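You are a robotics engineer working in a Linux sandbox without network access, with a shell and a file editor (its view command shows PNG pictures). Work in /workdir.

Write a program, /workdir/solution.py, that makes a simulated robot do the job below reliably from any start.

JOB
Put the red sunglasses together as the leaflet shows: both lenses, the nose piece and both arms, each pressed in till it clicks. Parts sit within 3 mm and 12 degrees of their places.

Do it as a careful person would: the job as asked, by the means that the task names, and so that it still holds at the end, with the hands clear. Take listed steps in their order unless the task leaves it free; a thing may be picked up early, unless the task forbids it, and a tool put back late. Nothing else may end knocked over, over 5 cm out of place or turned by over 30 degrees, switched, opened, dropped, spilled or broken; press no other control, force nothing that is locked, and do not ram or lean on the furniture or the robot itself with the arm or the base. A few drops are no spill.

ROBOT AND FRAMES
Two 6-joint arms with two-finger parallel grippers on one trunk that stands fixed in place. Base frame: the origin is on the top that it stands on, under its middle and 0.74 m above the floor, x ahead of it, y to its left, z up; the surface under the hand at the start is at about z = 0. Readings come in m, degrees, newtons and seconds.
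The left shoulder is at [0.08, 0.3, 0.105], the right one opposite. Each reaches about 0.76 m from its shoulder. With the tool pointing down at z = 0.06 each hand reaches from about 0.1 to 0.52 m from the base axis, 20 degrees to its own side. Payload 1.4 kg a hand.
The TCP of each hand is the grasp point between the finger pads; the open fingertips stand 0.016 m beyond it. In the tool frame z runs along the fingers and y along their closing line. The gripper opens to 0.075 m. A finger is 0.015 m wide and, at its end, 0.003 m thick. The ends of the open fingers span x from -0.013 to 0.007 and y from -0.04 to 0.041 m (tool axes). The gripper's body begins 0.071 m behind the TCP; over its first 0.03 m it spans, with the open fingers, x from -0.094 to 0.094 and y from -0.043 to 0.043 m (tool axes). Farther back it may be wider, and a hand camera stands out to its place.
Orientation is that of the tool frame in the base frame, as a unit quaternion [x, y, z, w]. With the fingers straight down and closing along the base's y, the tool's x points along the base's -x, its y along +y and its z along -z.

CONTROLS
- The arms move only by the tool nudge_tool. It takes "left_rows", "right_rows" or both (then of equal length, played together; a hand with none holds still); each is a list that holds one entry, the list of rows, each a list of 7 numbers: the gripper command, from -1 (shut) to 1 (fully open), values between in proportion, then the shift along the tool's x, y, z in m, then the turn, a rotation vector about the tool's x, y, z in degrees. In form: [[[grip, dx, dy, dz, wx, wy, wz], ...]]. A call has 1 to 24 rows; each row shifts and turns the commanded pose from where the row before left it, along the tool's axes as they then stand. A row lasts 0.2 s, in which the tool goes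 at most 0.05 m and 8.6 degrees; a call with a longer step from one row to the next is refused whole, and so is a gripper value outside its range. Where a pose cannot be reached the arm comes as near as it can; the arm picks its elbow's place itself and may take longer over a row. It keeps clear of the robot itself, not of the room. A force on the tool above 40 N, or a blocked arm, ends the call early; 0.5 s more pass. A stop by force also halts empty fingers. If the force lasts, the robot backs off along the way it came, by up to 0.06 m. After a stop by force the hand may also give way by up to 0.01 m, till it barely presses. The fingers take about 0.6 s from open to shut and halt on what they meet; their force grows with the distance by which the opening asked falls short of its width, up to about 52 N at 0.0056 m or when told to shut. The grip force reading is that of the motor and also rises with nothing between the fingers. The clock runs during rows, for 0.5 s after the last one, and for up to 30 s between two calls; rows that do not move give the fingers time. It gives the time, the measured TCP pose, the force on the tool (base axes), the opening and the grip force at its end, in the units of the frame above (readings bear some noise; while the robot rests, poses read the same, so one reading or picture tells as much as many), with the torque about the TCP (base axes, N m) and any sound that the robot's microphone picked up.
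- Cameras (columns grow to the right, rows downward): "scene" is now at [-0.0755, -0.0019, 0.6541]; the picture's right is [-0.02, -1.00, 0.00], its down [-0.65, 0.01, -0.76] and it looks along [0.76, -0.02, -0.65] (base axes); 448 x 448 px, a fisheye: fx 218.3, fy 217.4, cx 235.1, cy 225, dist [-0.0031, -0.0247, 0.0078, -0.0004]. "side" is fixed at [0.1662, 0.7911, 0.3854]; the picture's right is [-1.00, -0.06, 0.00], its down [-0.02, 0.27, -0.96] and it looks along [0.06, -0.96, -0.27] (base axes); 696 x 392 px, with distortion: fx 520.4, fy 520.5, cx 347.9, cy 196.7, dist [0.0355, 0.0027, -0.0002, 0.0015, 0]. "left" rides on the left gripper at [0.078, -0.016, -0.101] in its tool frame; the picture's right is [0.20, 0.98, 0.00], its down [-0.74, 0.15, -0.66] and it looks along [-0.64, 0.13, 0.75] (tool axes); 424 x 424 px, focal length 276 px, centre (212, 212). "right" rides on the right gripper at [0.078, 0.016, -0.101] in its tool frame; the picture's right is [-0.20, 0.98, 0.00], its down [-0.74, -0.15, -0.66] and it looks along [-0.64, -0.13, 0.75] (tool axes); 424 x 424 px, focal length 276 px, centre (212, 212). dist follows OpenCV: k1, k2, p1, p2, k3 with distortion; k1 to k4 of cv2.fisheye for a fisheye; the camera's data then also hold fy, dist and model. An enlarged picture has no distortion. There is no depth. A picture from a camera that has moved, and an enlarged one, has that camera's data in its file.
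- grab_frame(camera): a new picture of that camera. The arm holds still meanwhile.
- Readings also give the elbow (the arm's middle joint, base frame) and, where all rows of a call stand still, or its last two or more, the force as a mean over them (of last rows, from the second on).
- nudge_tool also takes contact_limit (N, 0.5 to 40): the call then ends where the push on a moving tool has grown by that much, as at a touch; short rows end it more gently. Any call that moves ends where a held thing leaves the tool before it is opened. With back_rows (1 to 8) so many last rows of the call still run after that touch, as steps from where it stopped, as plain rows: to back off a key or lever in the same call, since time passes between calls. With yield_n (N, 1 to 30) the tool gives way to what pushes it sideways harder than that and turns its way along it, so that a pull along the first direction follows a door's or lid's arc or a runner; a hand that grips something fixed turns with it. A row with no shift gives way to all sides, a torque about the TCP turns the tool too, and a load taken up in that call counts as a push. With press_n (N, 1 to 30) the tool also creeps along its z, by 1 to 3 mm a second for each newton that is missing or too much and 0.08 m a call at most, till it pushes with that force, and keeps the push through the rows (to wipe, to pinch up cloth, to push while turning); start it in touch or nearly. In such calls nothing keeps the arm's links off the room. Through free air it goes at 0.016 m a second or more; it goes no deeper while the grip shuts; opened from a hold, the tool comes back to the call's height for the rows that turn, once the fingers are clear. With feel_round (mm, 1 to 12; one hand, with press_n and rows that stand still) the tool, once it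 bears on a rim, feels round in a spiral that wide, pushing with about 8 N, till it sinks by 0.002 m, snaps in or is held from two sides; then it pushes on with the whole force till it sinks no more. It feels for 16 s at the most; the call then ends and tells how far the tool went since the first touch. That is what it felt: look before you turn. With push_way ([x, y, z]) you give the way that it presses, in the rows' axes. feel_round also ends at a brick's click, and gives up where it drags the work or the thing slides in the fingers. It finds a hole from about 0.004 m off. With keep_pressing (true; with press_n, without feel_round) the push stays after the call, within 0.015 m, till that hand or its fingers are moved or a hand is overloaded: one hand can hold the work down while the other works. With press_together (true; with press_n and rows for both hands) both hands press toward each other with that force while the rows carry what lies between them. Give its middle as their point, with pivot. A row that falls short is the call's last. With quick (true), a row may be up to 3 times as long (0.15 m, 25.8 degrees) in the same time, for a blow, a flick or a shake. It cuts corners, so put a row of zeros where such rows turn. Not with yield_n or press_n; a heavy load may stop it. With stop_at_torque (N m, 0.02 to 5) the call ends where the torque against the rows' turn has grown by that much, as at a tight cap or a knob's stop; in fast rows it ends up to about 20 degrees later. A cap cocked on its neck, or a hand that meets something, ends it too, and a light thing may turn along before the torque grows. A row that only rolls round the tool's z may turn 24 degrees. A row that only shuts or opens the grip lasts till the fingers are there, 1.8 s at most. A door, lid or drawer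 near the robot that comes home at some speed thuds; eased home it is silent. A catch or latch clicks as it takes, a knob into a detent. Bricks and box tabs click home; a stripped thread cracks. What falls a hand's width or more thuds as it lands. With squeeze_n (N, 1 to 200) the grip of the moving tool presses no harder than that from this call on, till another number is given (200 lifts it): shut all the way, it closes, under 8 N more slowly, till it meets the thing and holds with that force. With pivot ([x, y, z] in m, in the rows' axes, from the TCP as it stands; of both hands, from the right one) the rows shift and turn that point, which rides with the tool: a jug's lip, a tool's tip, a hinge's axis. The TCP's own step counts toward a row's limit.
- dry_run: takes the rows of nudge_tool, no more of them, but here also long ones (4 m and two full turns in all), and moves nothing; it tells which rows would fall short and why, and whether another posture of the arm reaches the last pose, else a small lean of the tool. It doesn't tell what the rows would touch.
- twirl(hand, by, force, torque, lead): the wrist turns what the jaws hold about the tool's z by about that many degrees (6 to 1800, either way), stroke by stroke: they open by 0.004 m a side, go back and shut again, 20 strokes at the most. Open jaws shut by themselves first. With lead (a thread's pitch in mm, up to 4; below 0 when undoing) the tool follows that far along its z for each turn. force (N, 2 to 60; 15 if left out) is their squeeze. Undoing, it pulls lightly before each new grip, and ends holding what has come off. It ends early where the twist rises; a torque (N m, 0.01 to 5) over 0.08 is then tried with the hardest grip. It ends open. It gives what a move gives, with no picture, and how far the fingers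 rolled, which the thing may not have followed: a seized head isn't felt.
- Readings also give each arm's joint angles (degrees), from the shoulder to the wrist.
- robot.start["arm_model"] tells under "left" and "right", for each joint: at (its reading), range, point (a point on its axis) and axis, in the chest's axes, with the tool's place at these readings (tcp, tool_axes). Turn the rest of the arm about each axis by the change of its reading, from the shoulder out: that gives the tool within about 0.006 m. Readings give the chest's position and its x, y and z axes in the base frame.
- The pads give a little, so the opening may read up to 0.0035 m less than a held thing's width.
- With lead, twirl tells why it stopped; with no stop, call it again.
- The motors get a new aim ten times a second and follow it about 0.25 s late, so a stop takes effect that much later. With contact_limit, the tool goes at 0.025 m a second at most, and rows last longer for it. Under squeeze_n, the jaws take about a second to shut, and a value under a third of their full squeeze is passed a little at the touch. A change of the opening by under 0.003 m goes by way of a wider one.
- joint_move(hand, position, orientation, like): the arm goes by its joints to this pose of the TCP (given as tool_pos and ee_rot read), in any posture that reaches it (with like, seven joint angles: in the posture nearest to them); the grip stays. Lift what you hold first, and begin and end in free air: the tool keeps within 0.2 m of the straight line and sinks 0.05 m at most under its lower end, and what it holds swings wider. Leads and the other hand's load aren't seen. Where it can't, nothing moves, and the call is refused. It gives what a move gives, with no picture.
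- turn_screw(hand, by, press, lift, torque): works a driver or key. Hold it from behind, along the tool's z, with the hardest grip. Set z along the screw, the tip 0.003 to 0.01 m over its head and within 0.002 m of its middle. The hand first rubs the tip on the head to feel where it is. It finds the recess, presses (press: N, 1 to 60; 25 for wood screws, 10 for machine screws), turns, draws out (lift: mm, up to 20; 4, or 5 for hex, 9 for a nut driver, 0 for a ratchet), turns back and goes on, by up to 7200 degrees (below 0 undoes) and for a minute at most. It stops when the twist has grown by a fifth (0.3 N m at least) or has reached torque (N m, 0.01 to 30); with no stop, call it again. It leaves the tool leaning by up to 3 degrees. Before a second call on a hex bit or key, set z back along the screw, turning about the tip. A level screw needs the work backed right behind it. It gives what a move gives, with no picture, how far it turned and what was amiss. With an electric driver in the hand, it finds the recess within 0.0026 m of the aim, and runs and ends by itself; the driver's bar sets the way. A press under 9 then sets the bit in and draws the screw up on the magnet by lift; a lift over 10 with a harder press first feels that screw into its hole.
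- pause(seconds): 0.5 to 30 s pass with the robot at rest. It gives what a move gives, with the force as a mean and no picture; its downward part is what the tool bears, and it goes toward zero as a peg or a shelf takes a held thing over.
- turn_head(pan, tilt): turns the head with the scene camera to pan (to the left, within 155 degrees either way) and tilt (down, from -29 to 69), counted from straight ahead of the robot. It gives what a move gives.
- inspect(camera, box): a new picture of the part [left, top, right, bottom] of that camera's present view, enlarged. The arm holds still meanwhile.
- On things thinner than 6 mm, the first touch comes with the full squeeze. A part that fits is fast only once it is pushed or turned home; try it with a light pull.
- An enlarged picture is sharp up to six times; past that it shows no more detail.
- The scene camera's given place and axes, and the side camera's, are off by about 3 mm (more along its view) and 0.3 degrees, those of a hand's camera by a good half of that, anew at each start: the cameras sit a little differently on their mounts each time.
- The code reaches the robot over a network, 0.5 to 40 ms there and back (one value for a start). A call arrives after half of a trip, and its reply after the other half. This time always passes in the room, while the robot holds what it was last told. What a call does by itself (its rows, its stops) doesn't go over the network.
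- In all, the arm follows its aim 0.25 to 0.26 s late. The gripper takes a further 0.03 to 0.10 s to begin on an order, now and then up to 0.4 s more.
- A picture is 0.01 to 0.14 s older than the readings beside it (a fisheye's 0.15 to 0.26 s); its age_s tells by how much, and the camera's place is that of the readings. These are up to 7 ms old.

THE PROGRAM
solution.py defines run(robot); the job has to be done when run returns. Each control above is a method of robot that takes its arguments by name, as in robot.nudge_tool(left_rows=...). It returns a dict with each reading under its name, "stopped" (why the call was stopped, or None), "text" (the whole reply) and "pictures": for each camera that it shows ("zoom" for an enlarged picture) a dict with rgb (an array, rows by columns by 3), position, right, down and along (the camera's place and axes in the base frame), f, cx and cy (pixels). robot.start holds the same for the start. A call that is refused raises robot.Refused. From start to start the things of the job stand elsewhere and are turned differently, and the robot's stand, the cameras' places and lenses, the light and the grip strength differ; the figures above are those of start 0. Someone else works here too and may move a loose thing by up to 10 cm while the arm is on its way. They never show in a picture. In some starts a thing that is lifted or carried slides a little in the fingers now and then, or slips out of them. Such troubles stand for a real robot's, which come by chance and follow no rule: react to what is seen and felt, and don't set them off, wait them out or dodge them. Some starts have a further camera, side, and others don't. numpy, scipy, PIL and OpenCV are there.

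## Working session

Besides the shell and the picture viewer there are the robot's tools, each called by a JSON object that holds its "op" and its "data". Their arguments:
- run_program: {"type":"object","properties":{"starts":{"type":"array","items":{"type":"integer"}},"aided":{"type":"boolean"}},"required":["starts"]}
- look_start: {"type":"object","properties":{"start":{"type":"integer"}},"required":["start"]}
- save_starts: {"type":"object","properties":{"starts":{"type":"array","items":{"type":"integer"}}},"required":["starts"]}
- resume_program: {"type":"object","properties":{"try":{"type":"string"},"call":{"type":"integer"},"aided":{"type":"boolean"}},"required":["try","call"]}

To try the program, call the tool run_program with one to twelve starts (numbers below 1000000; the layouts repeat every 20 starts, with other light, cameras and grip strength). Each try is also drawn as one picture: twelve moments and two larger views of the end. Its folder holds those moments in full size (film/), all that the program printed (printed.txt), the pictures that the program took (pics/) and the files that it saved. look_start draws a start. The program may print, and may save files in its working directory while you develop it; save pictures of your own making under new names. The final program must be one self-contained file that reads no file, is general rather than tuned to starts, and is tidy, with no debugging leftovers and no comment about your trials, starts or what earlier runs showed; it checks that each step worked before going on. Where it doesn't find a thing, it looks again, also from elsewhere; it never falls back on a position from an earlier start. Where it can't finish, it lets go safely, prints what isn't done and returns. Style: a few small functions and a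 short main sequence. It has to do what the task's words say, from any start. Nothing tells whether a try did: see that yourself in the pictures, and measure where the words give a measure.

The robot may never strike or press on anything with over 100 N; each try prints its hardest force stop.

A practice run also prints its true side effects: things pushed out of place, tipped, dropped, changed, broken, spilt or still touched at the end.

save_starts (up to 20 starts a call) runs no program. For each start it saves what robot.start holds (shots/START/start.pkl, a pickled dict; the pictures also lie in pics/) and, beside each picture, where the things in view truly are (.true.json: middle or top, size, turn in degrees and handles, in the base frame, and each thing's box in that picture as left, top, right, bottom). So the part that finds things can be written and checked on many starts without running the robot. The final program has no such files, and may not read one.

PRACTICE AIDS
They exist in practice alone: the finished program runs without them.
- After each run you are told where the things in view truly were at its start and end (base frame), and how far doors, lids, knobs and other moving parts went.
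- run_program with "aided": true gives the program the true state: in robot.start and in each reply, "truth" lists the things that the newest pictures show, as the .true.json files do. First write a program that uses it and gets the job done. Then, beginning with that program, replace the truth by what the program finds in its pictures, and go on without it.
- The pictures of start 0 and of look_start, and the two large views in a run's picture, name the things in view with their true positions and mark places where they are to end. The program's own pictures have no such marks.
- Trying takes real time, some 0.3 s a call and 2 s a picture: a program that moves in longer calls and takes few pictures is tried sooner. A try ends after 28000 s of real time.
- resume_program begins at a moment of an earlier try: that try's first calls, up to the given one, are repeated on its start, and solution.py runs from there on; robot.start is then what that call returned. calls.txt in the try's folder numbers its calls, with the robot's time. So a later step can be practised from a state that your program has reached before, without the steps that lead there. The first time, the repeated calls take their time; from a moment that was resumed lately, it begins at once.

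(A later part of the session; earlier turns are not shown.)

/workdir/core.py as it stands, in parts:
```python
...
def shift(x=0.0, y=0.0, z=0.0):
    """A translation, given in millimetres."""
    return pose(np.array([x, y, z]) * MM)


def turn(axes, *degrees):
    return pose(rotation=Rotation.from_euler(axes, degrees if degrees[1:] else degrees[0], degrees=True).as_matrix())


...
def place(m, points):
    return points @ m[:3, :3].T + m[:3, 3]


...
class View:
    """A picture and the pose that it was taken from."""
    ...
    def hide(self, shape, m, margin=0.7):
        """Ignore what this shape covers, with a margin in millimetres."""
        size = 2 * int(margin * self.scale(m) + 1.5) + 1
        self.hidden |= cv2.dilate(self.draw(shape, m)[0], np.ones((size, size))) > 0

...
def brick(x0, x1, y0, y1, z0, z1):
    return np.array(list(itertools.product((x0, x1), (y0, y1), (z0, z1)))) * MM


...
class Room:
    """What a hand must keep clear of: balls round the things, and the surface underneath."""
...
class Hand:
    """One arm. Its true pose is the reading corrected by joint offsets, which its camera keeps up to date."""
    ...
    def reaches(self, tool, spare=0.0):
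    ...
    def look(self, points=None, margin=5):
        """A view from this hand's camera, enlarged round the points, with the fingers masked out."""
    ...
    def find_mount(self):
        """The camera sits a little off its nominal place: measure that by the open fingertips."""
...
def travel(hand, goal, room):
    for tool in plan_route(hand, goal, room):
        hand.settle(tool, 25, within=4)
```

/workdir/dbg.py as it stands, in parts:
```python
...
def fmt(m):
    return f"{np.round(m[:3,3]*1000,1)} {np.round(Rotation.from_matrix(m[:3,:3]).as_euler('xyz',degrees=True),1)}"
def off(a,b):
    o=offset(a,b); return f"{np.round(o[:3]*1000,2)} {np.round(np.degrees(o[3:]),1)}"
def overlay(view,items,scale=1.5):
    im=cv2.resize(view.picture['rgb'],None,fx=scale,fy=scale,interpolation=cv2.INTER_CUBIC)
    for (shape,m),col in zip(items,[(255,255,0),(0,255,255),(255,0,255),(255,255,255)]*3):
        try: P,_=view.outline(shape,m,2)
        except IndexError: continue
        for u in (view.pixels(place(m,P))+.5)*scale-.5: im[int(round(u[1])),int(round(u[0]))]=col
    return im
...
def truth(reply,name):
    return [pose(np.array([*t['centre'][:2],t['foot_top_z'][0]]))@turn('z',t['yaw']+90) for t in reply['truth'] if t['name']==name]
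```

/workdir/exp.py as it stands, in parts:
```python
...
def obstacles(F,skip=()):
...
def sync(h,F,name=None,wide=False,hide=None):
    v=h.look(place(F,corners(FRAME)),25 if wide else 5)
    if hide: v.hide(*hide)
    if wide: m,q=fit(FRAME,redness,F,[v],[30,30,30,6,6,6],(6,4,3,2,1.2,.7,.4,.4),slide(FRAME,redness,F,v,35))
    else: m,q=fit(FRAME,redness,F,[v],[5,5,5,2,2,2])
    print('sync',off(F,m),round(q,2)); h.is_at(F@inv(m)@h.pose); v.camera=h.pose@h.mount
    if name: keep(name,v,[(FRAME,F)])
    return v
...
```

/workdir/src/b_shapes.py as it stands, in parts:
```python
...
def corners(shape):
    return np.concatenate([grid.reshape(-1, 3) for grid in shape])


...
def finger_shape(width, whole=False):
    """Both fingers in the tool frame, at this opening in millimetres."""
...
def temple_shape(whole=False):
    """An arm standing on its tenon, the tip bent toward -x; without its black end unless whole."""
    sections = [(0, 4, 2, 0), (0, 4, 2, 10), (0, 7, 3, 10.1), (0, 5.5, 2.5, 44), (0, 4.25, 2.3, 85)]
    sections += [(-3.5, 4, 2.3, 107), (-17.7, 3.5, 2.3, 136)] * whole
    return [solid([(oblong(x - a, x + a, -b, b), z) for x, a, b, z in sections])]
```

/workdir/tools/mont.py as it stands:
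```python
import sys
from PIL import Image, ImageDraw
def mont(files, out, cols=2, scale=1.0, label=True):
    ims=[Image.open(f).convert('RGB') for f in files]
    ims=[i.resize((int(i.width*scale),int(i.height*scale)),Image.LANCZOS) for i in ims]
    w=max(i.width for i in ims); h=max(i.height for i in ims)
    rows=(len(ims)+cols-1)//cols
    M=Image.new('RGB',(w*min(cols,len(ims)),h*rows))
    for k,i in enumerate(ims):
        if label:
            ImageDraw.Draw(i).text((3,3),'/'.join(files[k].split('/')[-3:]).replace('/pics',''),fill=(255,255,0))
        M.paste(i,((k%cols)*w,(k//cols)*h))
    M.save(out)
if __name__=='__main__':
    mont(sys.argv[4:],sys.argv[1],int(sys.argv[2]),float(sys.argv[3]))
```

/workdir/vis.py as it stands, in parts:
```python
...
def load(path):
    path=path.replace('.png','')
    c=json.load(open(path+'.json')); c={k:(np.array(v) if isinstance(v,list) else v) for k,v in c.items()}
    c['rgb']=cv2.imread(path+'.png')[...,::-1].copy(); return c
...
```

View /workdir/view/a.png

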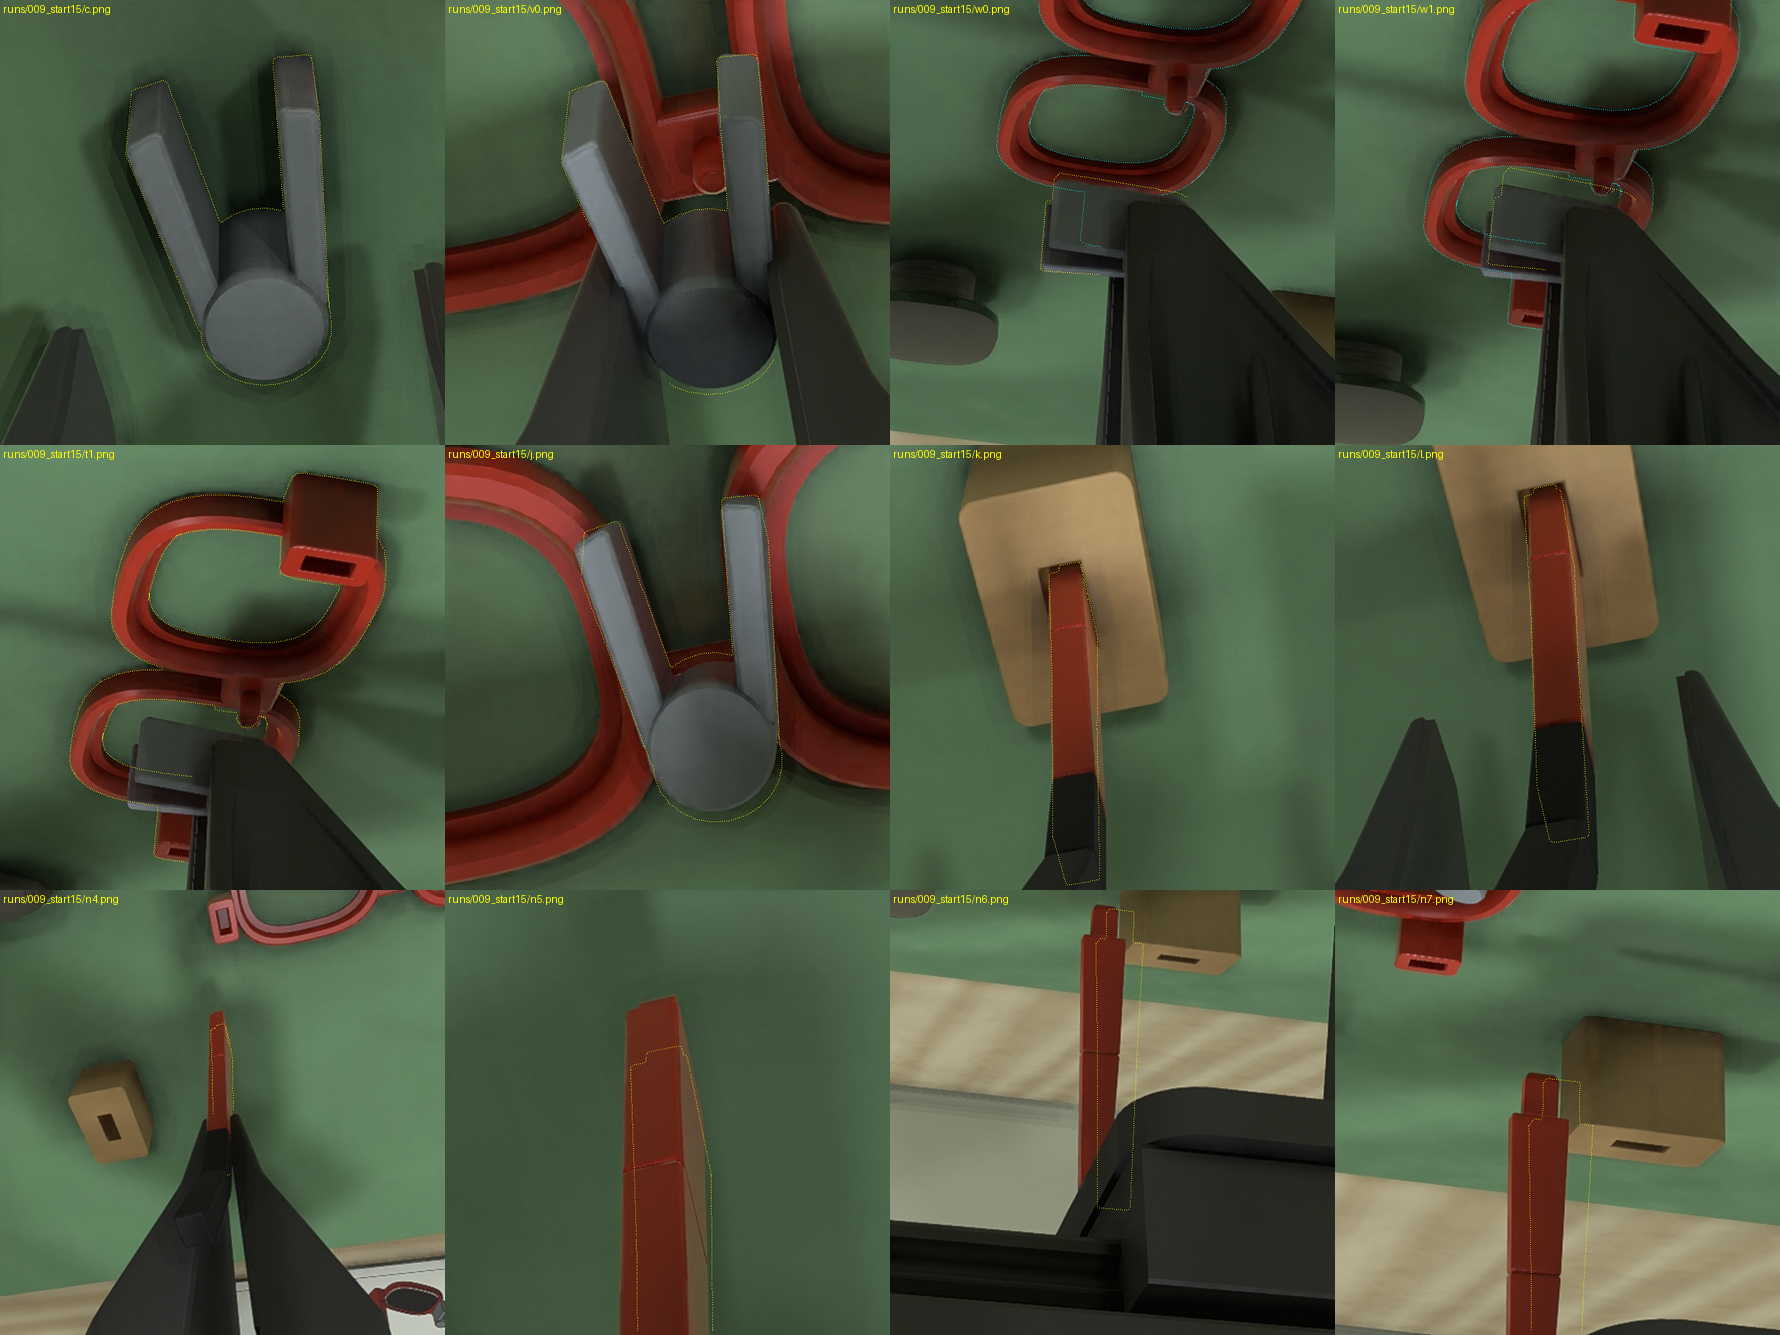

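```bash
cd /workdir && cat tools/truths.py; python - <<'E'
import json,glob
for s in (0,15,11):
    f=glob.glob(f'shots/{s}/pics/*scene.true.json')[0]
    d=json.load(open(f))
    for t in (d if isinstance(d,list) else d.get('things',d)):
        print(s,t)
E
cat runs/009_start15/printed.txt | cut -c1-220; ls runs/009_start15 runs/009_start15/pics
```

```text
import json,glob,pickle,sys
for s in range(20):
    T={}
    for f in sorted(glob.glob(f'shots/{s}/pics/*.true.json')):
        for t in json.load(open(f))['things']:
            T[(t['name'],tuple(t['centre']))]=t
    st=pickle.load(open(f'shots/{s}/start.pkl','rb'))
    print('---',s,st['left_tool_pos'],st['right_tool_pos'],st['head pan, tilt'],st['pictures']['scene']['position'],st['pictures']['scene']['f'],st['pictures']['left']['f'],st['pictures']['left']['rgb'].shape, st['chest position'], list(st['pictures']))
    for k,t in sorted(T.items()):
        print('   ',t['name'],t['centre'],t['size'],t['yaw'],t['tilt'],t['foot_top_z'])
0 {'name': 'dark lens', 'centre': [0.194, 0.07, 0.024], 'size': [0.051, 0.039, 0.004], 'yaw': -90.0, 'tilt': 0, 'foot_top_z': [0.022, 0.026], 'box': [199, 317, 217, 329]}
0 {'name': 'sunglasses arm', 'centre': [0.297, 0.062, 0.08], 'size': [0.006, 0.028, 0.136], 'yaw': -90.0, 'tilt': 1, 'foot_top_z': [0.012, 0.148]}
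0 {'name': 'dark lens', 'centre': [0.194, -0.23, 0.024], 'size': [0.051, 0.039, 0.004], 'yaw': -90.0, 'tilt': 0, 'foot_top_z': [0.022, 0.026], 'box': [296, 312, 313, 325]}
0 {'name': 'sunglasses arm', 'centre': [0.297, -0.218, 0.08], 'size': [0.006, 0.028, 0.136], 'yaw': -90.0, 'tilt': 1, 'foot_top_z': [0.012, 0.148], 'box': [295, 271, 306, 290]}
0 {'name': 'nose piece', 'centre': [0.322, -0.156, 0.015], 'size': [0.018, 0.028, 0.014], 'yaw': -29.0, 'tilt': 0, 'foot_top_z': [0.008, 0.022]}
0 {'name': 'green work board', 'centre': [0.284, -0.08, 0.019], 'size': [0.64, 0.33, 0.038], 'yaw': -90.0, 'tilt': 0, 'foot_top_z': [0.0, 0.038], 'box': [146, 257, 349, 344]}
0 {'name': 'sunglasses frame', 'centre': [0.224, -0.08, 0.016], 'size': [0.147, 0.048, 0.015], 'yaw': -90.0, 'tilt': 0, 'foot_top_z': [0.008, 0.023], 'box': [233, 307, 280, 322]}
0 {'name': 'leaflet', 'centre': [0.58, -0.054, 0.133], 'size': [0.42, 0.193, 0.265], 'yaw': -90.0, 'tilt': 0, 'foot_top_z': [0.0, 0.265], 'box': [187, 178, 299, 256]}
0 {'name': 'folded grey t-shirt', 'centre': [0.1, 0.598, 0.029], 'size': [0.286, 0.372, 0.02], 'yaw': -89.0, 'tilt': 0, 'foot_top_z': [0.016, 0.041], 'box': [7, 272, 125, 404]}
0 {'name': 'folded grey t-shirt', 'centre': [0.107, 0.601, 0.009], 'size': [0.286, 0.372, 0.02], 'yaw': -91.0, 'tilt': 0, 'foot_top_z': [-0.004, 0.022], 'box': [53, 286, 123, 399]}
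15 {'name': 'dark lens', 'centre': [0.244, 0.17, 0.024], 'size': [0.051, 0.039, 0.004], 'yaw': -90.0, 'tilt': 0, 'foot_top_z': [0.022, 0.026], 'box': [154, 208, 169, 220]}
15 {'name': 'sunglasses arm', 'centre': [0.347, 0.162, 0.08], 'size': [0.006, 0.028, 0.136], 'yaw': -90.0, 'tilt': 1, 'foot_top_z': [0.012, 0.148], 'box': [152, 165, 165, 185]}
15 {'name': 'dark lens', 'centre': [0.244, -0.13, 0.024], 'size': [0.051, 0.039, 0.004], 'yaw': -90.0, 'tilt': 0, 'foot_top_z': [0.022, 0.026], 'box': [247, 195, 263, 207]}
15 {'name': 'sunglasses arm', 'centre': [0.347, -0.118, 0.08], 'size': [0.006, 0.028, 0.136], 'yaw': -90.0, 'tilt': 1, 'foot_top_z': [0.012, 0.148], 'box': [244, 152, 248, 173]}
15 {'name': 'nose piece', 'centre': [0.329, -0.011, 0.015], 'size': [0.018, 0.028, 0.014], 'yaw': -35.0, 'tilt': 0, 'foot_top_z': [0.008, 0.022]}
15 {'name': 'green work board', 'centre': [0.334, 0.02, 0.019], 'size': [0.64, 0.33, 0.038], 'yaw': -90.0, 'tilt': 0, 'foot_top_z': [0.0, 0.038], 'box': [116, 147, 308, 245]}
15 {'name': 'sunglasses frame', 'centre': [0.274, 0.02, 0.016], 'size': [0.147, 0.048, 0.015], 'yaw': -90.0, 'tilt': 0, 'foot_top_z': [0.008, 0.023], 'box': [184, 192, 230, 209]}
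15 {'name': 'leaflet', 'centre': [0.626, 0.05, 0.133], 'size': [0.42, 0.193, 0.265], 'yaw': -92.0, 'tilt': 0, 'foot_top_z': [0.0, 0.265], 'box': [118, 70, 247, 160]}
11 {'name': 'dark lens', 'centre': [0.244, 0.12, 0.024], 'size': [0.051, 0.039, 0.004], 'yaw': -90.0, 'tilt': 0, 'foot_top_z': [0.022, 0.026], 'box': [172, 191, 188, 203]}
11 {'name': 'sunglasses arm', 'centre': [0.347, 0.112, 0.08], 'size': [0.006, 0.028, 0.136], 'yaw': -90.0, 'tilt': 1, 'foot_top_z': [0.012, 0.148], 'box': [171, 148, 184, 169]}
11 {'name': 'dark lens', 'centre': [0.244, -0.18, 0.024], 'size': [0.051, 0.039, 0.004], 'yaw': -90.0, 'tilt': 0, 'foot_top_z': [0.022, 0.026], 'box': [265, 180, 282, 191]}
11 {'name': 'sunglasses arm', 'centre': [0.347, -0.168, 0.08], 'size': [0.006, 0.028, 0.136], 'yaw': -90.0, 'tilt': 1, 'foot_top_z': [0.012, 0.148], 'box': [263, 138, 270, 159]}
11 {'name': 'nose piece', 'centre': [0.156, -0.057, 0.01], 'size': [0.018, 0.028, 0.014], 'yaw': 167.0, 'tilt': 27, 'foot_top_z': [-0.002, 0.021]}
11 {'name': 'green work board', 'centre': [0.334, -0.03, 0.019], 'size': [0.64, 0.33, 0.038], 'yaw': -90.0, 'tilt': 0, 'foot_top_z': [0.0, 0.038], 'box': [133, 134, 323, 228]}
11 {'name': 'sunglasses frame', 'centre': [0.274, -0.03, 0.016], 'size': [0.147, 0.048, 0.015], 'yaw': -90.0, 'tilt': 0, 'foot_top_z': [0.008, 0.023], 'box': [202, 177, 248, 194]}
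11 {'name': 'leaflet', 'centre': [0.617, 0.028, 0.133], 'size': [0.42, 0.193, 0.265], 'yaw': -90.0, 'tilt': 0, 'foot_top_z': [0.0, 0.265], 'box': [125, 58, 258, 148]}
11 {'name': 'folded grey t-shirt', 'centre': [0.15, 0.648, 0.029], 'size': [0.286, 0.372, 0.02], 'yaw': -89.0, 'tilt': 0, 'foot_top_z': [0.016, 0.041], 'box': [26, 200, 88, 305]}
sync [ 0.54 -8.99  9.43] [-2.4 -0.7  0.4] 0.88
 9.6 [273.9  20.   76.9] [-179.5    0.1  179.8] F [4.0, 5.4, 1.5] w 75.3 0.0 []
sync [-5.74 16.68  6.42] [ 3.3 -0.4 -1.4] 0.99
[-1.02  1.74 -1.26  2.29 -1.82  2.37] [-0.03  1.55 -1.13  1.24  1.98 -0.63]
see [ 0.14 -3.16 -5.9 ] [-0.2  0.2  0. ] 0.69 [336.   -6.5   2.1] [-0.2  0.2 55. ]
see [-1.47  0.47  1.51] [-1.1  0.3  0. ] 0.77 [334.8  -7.4   3.6] [-1.3  0.5 55. ]
shut 21.6 [334.5  -7.8  23.4] [-178.5   -0.8 -125.3] F [-3.8, -3.6, -0.8] w 12.9 29.9 []
in hand [-0.8  0.5 19.8] [-179.8    0.3  179.7]
lift 23.5 [334.6  -7.9  43.4] [-178.5   -0.9 -125.3] F [-1.2, 0.7, -1.4] w 12.9 29.4 []
see [ 0.82 -0.69  0.21] [-0.8 -0.9  0. ] 0.8 [335.9  -7.2  23.8] [-2.1 -0.3 55.1]
in hand [-1.6 -0.2 19.6] [179.3   1.2 179.7]
sync [ 1.02  0.63 -1.5 ] [ 0.2 -0.2 -0.2] 1.0
sync [1.66 1.07 1.14] [0.1 0.  0.1] 0.83
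one [ 0.09 -0.47 -1.84] [-0.3  3.1 -0.9] 0.819620253164557
two [-0.26  0.01  0.06] [-0.  1. -0.] 0.7066974595842956
err [-1.47 -0.38 26.42] [0.  1.4 0.1]
sync [ 0.02 -0.76  0.44] [0.  0.1 0. ] 0.99
sync [0.05 0.27 0.08] [0.  0.2 0.1] 0.81
one [ 0.38 -0.3  -1.72] [-0.1  1.9 -0.4] 0.7802547770700637
two [ 0.44 -0.19 -0.91] [-0.  -0.2 -0.2] 0.5866050808314087
err [1.05 0.28 8.61] [-0.1 -0.1 -0.4]
sync [-0.68  0.4   0.71] [ 0.1 -0.1  0.1] 1.0
err [ 0.04 -0.95  7.55] [-0.1  0.1  0.1]
down 37.6 [280.   20.7  39.6] [179.2  -0.2 179.8] F [-1.6, -2.5, -0.6] w 12.9 29.7 []
err [-0.23  0.62  5.37] [ 0.1 -0.1 -0.2]
press 5 39.3 [279.7  21.7  36.4] [179.1  -0.1 179.9] F [0.9, -1.0, 5.6] w 12.9 29.4 []
err [-0.47  1.65  2.12] [ 0.2 -0.2 -0.1]
press 10 41.0 [279.5  21.6  35.7] [179.   -0.2 179.9] F [1.1, -0.6, 9.4] w 12.9 29.0 []
err [-0.71  1.6   1.4 ] [ 0.3 -0.1 -0.1]
sync [ 0.18  0.38 -0.32] [ 0.  -0.1 -0. ] 0.93
see [ 0.25  0.6  -1.16] [-2.  -4.4 -0.7] 0.57 [282.3  20.6  12.7] [-1.9 -4.4 -0.6]
see [ 6.67 -8.61  0.42] [-1.3  0.8 -0.1] 0.52 [ 360.2 -128.6   12.4] [-1.3  0.8 -0.1]
see [-0.6  -1.3  -0.37] [-1.1 -0.4 -1.4] 0.35 [ 359.6 -129.9   12.1] [-2.4  0.4 -1.5]
shut 61.0 [ 361.3 -126.5   97. ] [-177.8   -0.1  178.3] F [-0.5, 0.4, -0.3] w 4.6 50.1 []
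lift 63.5 [ 361.2 -125.8  133.4] [-177.9    0.1  178.4] F [-4.4, -2.8, -1.5] w 4.6 50.4 []
sync [ 1.6  -4.12 -0.88] [-0.1 -0.8  0.3] 0.89
sync [ 0.47 -0.33 -0.55] [-0.1 -0.1  0. ] 0.75
runs/009_start15:
a.png
b.png
c.png
calls.txt
e.png
film
film.png
i.png
j.png
k.png
l.png
log.pkl
m.png
n4.png
n5.png
n6.png
n7.png
o.png
pics
printed.txt
s0.png
s1.png
s2.png
solution.py
t0.png
t1.png
v0.png
v1.png
w0.png
w1.png

runs/009_start15/pics:
000_left.json
000_left.png
000_right.json
000_right.png
000_scene.json
000_scene.png
000_side.json
000_side.png
001_zoom.json
001_zoom.png
002_zoom.json
002_zoom.png
004_zoom.json
004_zoom.png
009_zoom.json
009_zoom.png
013_zoom.json
013_zoom.png
018_zoom.json
018_zoom.png
028_zoom.json
028_zoom.png
031_zoom.json
031_zoom.png
032_zoom.json
032_zoom.png
033_zoom.json
033_zoom.png
034_zoom.json
034_zoom.png
040_zoom.json
040_zoom.png
041_zoom.json
041_zoom.png
042_zoom.json
042_zoom.png
043_zoom.json
043_zoom.png
049_zoom.json
049_zoom.png
063_zoom.json
063_zoom.png
064_zoom.json
064_zoom.png
070_zoom.json
070_zoom.png
075_zoom.json
075_zoom.png
085_zoom.json
085_zoom.png
086_zoom.json
086_zoom.png
087_zoom.json
087_zoom.png
088_zoom.json
088_zoom.png
089_zoom.json
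089_zoom.png
090_zoom.json
090_zoom.png
```

```bash
cd /workdir && cut -c1-150 runs/009_start15/calls.txt | sed -n 45,66p; cat runs/009_start15/pics/033_zoom.json
```

```text
45 34.7 s nudge_tool
46 35.4 s nudge_tool
47 36.1 s nudge_tool
48 37.6 s nudge_tool
49 39.3 s nudge_tool
50 41.0 s nudge_tool
51 42.4 s nudge_tool
52 43.9 s nudge_tool
53 44.6 s nudge_tool
54 46.1 s nudge_tool
55 46.1 s inspect
56 46.1 s inspect
57 48.2 s nudge_tool
58 49.4 s nudge_tool
59 50.5 s nudge_tool
60 51.2 s nudge_tool
61 51.2 s inspect
62 52.6 s nudge_tool
63 53.3 s nudge_tool
64 56.3 s nudge_tool
65 56.3 s inspect
66 57.1 s nudge_tool
{"position": [0.1985, 0.0441, 0.1675], "right": [0.2324, 0.9702, 0.0682], "down": [0.7447, -0.2226, 0.6292], "along": [0.6256, -0.0955, -0.7742], "f": 1343.4, "cx": 233.9, "cy": 416.7, "age_s": 0.093}
```

```bash
cd /workdir && cat > solution.py <<'E'
import sys; sys.path.insert(0,'/workdir')
from exp import *
def run(robot):
    r=robot.start
    def show(r,tag):
        print(tag,r['t'],r['right_tool_pos'],r['right_ft_force'],[l for l in r['text'].split('\n') if not l.startswith(('t:','left_','right_','chest','head','left joints','right joints'))])
    show(r,'start')
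    for n in (12,14,17,20,25):
        r=robot.nudge_tool(right_rows=[[[-1,0,0,0,0,0,0]]*6],press_n=n); show(r,n)
        if 'heard' in r['text']: break
    robot.inspect(camera='left',box=[150,200,300,350])
E
```

```text
(no output)
```

{"op": "resume_program", "data": {"try": "009_start15", "call": 50, "aided": true}}

```text
start 15: the program ran to its end; ended at 50 s after 6 calls; force stops 0; side effects: shades frame is still touched; shades nose is still touched; picture: runs/010_start15/film.png
truly, at the start (base frame, m): dark lens middle [0.244, 0.17, 0.024], turned -90.0 degrees; sunglasses arm middle [0.347, 0.162, 0.08], turned -90.0 degrees; dark lens middle [0.244, -0.13, 0.024], turned -90.0 degrees; sunglasses arm middle [0.347, -0.118, 0.08], turned -90.0 degrees; nose piece middle [0.329, -0.011, 0.015], turned -35.0 degrees; green work board middle [0.334, 0.02, 0.019], turned -90.0 degrees; sunglasses frame middle [0.274, 0.02, 0.016], turned -90.0 degrees; leaflet middle [0.626, 0.05, 0.133], turned -92.0 degrees
truly, at the end (base frame, m): dark lens middle [0.244, 0.17, 0.024], turned -90.0 degrees; sunglasses arm middle [0.347, 0.162, 0.08], turned -90.0 degrees; dark lens middle [0.244, -0.13, 0.024], turned -90.0 degrees; sunglasses arm middle [0.347, -0.118, 0.08], turned -90.0 degrees; nose piece middle [0.265, 0.022, 0.021], turned -91.0 degrees; sunglasses frame middle [0.274, 0.02, 0.016], turned -90.0 degrees; green work board middle [0.334, 0.02, 0.019], turned -90.0 degrees; leaflet middle [0.626, 0.05, 0.133], turned -92.0 degrees
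start 41.0 [0.2732, 0.0346, 0.042] [1.6, 0.1, 11.4] []
12 42.7 [0.2721, 0.0348, 0.0399] [2.5, 0.7, 11.8] []
14 44.5 [0.2706, 0.0343, 0.0379] [2.9, 0.1, 14.6] []
17 46.2 [0.269, 0.0344, 0.0368] [2.2, -0.1, 17.1] []
20 47.9 [0.2672, 0.0346, 0.0326] [1.1, -3.3, 16.0] []
25 49.6 [0.2666, 0.0343, 0.0311] [2.2, -3.5, 24.8] []
```

```bash
cd /workdir && ls runs/010_start15/pics runs/010_start15/film view; python tools/mont.py view/a.png 3 1.4 runs/010_start15/pics/*zoom.png runs/009_start15/pics/064_zoom.png runs/009_start15/pics/063_zoom.png runs/009_start15/pics/043_zoom.png runs/009_start15/pics/042_zoom.png runs/009_start15/pics/049_zoom.png
```

```text
runs/010_start15/film:
00_0s.png
01_7s.png
02_12s.png
03_18s.png
04_23s.png
05_28s.png
06_28s.png
07_33s.png
08_39s.png
09_44s.png
10_50s.png
11_50s.png

runs/010_start15/pics:
066_zoom.json
066_zoom.png

view:
a.png
b.png
framefit.pkl
```

View /workdir/view/a.png

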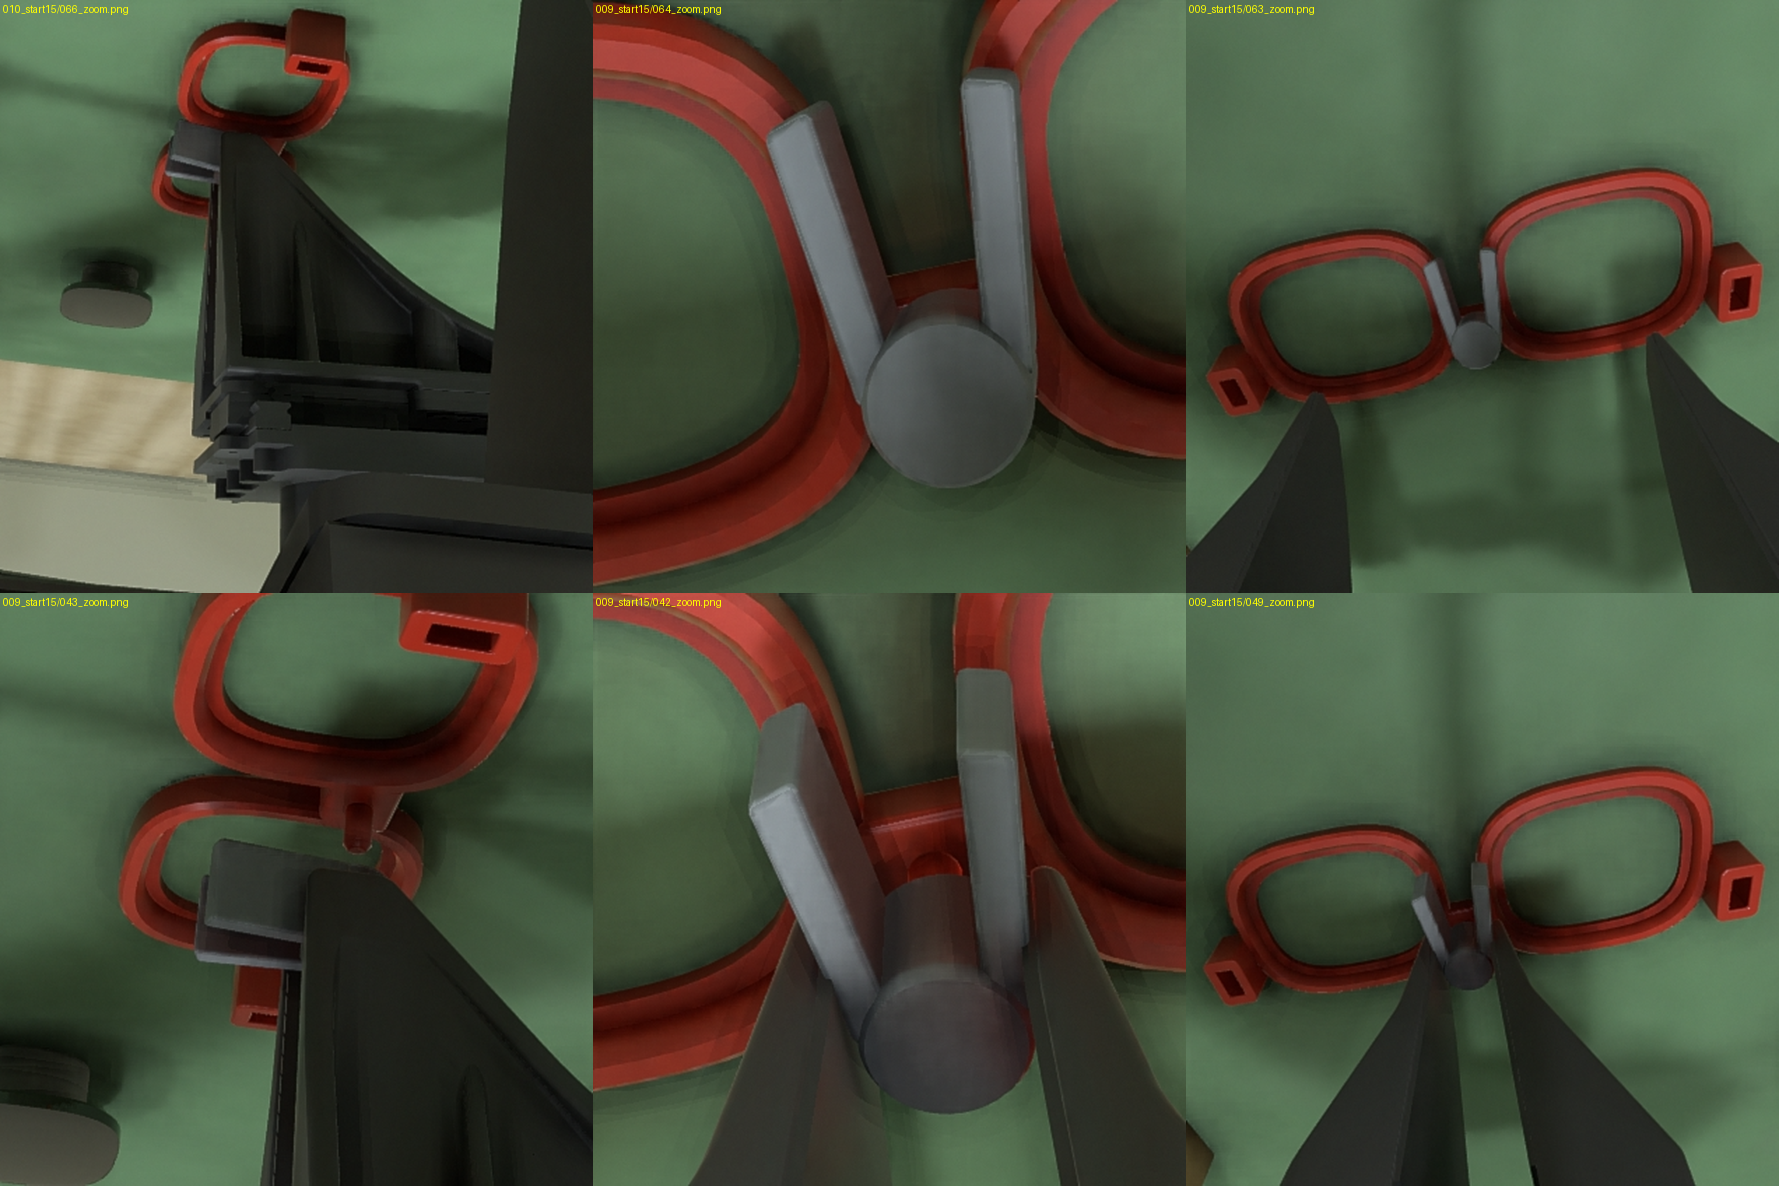

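```bash
cd /workdir && cat > solution.py <<'E'
import sys; sys.path.insert(0,'/workdir')
from exp import *
ARM=temple_shape()
def run(robot):
    F=truth(robot.start,'sunglasses frame')[0]; log={'F':F,'nose':[],'arm':[],'block':[],'lens':[],'frame':[]}
    N=shift(329,-11,8)@turn('z',55)@shift(7.6)
    for name,s in (('right',-1),('left',1)):
        h=Hand(robot,name); h.find_mount(); home=h.pose; A=F@shift(80,140*s,4)
        for k,(x,y,z,yaw,tilt) in enumerate(((20,0,70,0,0),(30,-10,60,45,0),(30,-10,60,90,0),(20,-20,50,90,15),(30,0,60,20,-20),(10,70,70,0,0),(20,60,70,-45,0),(10,70,90,-80,0),(-20,70,60,0,-20))):
            goal=F@shift(x,y*s,z)@turn('z',-s*yaw)@turn('y',tilt)@DOWN
            try:
                if not h.reaches(goal): print('unreachable',k); continue
                travel(h,goal,Room(s,75,obstacles(F),floor))
            except Trouble as e: print(k,e); continue
            v=sync(h,F,None,True); v=sync(h,F,f'{name}{k}'); log['frame'].append((v.picture,v.camera,h.pose,h.width))
            for key,P in (('nose',place(N,corners(NOSE))),) if k<5 else (('arm',place(A,corners(temple_shape(True)))),('block',place(A,brick(-20,20,-14,14,-4,40)))):
                w=h.look(P,3); log[key].append((w.picture,w.camera,h.pose,h.width,s))
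        travel(h,home,Room(s,75,obstacles(F),floor))
        pickle.dump(log,open('log.pkl','wb'))
E
```

```text
(no output)
```

{"op": "run_program", "data": {"starts": [15], "aided": true}}

```text
start 15: the program ran to its end; ended at 59 s after 74 calls; force stops 2, the hardest at 46 N; side effects: none; picture: runs/011_start15/film.png
truly, at the start (base frame, m): dark lens middle [0.244, 0.17, 0.024], turned -90.0 degrees; sunglasses arm middle [0.347, 0.162, 0.08], turned -90.0 degrees; dark lens middle [0.244, -0.13, 0.024], turned -90.0 degrees; sunglasses arm middle [0.347, -0.118, 0.08], turned -90.0 degrees; nose piece middle [0.329, -0.011, 0.015], turned -35.0 degrees; green work board middle [0.334, 0.02, 0.019], turned -90.0 degrees; sunglasses frame middle [0.274, 0.02, 0.016], turned -90.0 degrees; leaflet middle [0.626, 0.05, 0.133], turned -92.0 degrees
truly, at the end (base frame, m): dark lens middle [0.244, 0.17, 0.024], turned -90.0 degrees; sunglasses arm middle [0.34, 0.164, 0.079], turned -90.0 degrees; dark lens middle [0.244, -0.13, 0.024], turned -90.0 degrees; sunglasses arm middle [0.34, -0.124, 0.079], turned -90.0 degrees; nose piece middle [0.329, -0.011, 0.015], turned -35.0 degrees; green work board middle [0.334, 0.02, 0.019], turned -90.0 degrees; sunglasses frame middle [0.274, 0.02, 0.016], turned -90.0 degrees; leaflet middle [0.626, 0.05, 0.133], turned -92.0 degrees
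sync [-4.65 16.58  4.1 ] [ 3.1 -1.1 -1.6] 0.99
sync [ 0.09 -0.23  0.59] [ 0.1 -0.1  0. ] 0.98
sync [-0.08  0.18 -0.05] [ 0.3 -0.   0.2] 0.96
sync [ 0.   -0.08 -0.37] [ 0.1 -0.2  0. ] 0.92
sync [1.16 1.77 1.72] [0.3 0.  0. ] 0.97
sync [ 0.01  0.08 -0.04] [ 0.1  0.  -0.1] 0.97
unreachable 3
sync [2.29 1.51 1.87] [-0.7 -0.4 -1.2] 0.99
sync [-0.6   0.04 -0.01] [0.1 0.  0.4] 0.96
sync [-1.87 -1.15  0.56] [0.6 1.6 0.4] 0.91
sync [ 0.04  0.19 -0.3 ] [ 0.1 -0.3  0.2] 0.89
6 the right hand was stopped
unreachable 7
sync [-0.65  2.93  3.9 ] [-0.3 -1.  -0.4] 0.98
sync [-0.07  0.08  0.59] [ 0.2 -0.1  0.1] 0.95
sync [ -6.17 -10.44   3.83] [-2.6  1.4  0.9] 0.99
sync [0.34 0.36 0.04] [0.  0.3 0. ] 0.97
sync [ 0.52 -0.34 -0.58] [ 0.2 -0.6 -0.3] 0.97
sync [-0.56  0.84  0.31] [-0.1 -0.4  0.2] 0.96
sync [ 1.4  -1.08  0.7 ] [-0.2 -0.1 -0.2] 0.98
sync [-0.1   0.01  0.15] [-0.  -0.   0.1] 0.98
unreachable 3
sync [2.02 0.04 0.51] [0.2 0.  0.8] 0.98
sync [ 0.02  0.15 -0.01] [ 0.1 -0.1 -0.1] 0.96
sync [-2.59  0.84  0.5 ] [-0.3  1.8 -0.4] 0.97
sync [ 0.26 -0.22 -0.77] [-0.2 -0.3 -0.1] 0.92
6 the left hand was stopped
unreachable 7
sync [-0.5  -2.49  3.43] [-0.2 -0.9  0.3] 0.98
sync [ 0.14 -0.02 -0.02] [-0.  -0.2  0.1] 0.96
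```

```bash
cd /workdir && cat > /tmp/a.py <<'E'
import sys; sys.path.insert(0,'/workdir')
from exp import *
log=pickle.load(open('runs/011_start15/log.pkl','rb')); F=log['F']
N=shift(329,-11,8)@turn('z',55)@shift(7.6)
V=[]
for p,c,hp,w,s in log['nose']:
    v=View(p,c); v.hide(finger_shape(w,True),hp); V.append(v)
m,q=fit(NOSE,greyness,N,V,[5,5,5,3,3,3]); print(fmt(m),q)
ims=[]
for v in V:
    mm,q=fit(NOSE,greyness,m,[v],[5,5,5,3,3,3]); print(off(m,mm),q)
    ims.append(overlay(v,[(NOSE,m)],1.1))
cv2.imwrite('view/a.png',np.vstack([np.hstack(ims[:4]),np.hstack(ims[4:])])[...,::-1])
E
python /tmp/a.py
```

```text
[333.   -5.4   7.3] [-1.8 -0.7 55.3] 0.4898485336770867
[ 1.1  -2.73 -4.31] [-0.1  0.5  0. ] 0.9643835616438357
[ 2.03 -1.78 -4.69] [-0.4  0.   0.2] 0.8126361655773421
[ 1.92  0.08 -3.03] [ 1.   1.4 -0.1] 0.7232323232323232
[ 3.37 -3.89 -4.14] [-0.2 -0.4  0.6] 0.956989247311828
[ 1.99 -2.91 -4.53] [ 0.  -0.6  0. ] 0.9311740890688259
[ 0.38 -2.45 -4.22] [0.5 0.5 0.3] 0.9571428571428572
[-1.47 -2.7  -4.88] [ 0.4  0.9 -0. ] 0.9661458333333334
[ 1.19 -3.79 -3.62] [ 3.1  0.8 -0.2] 0.941358024691358
```

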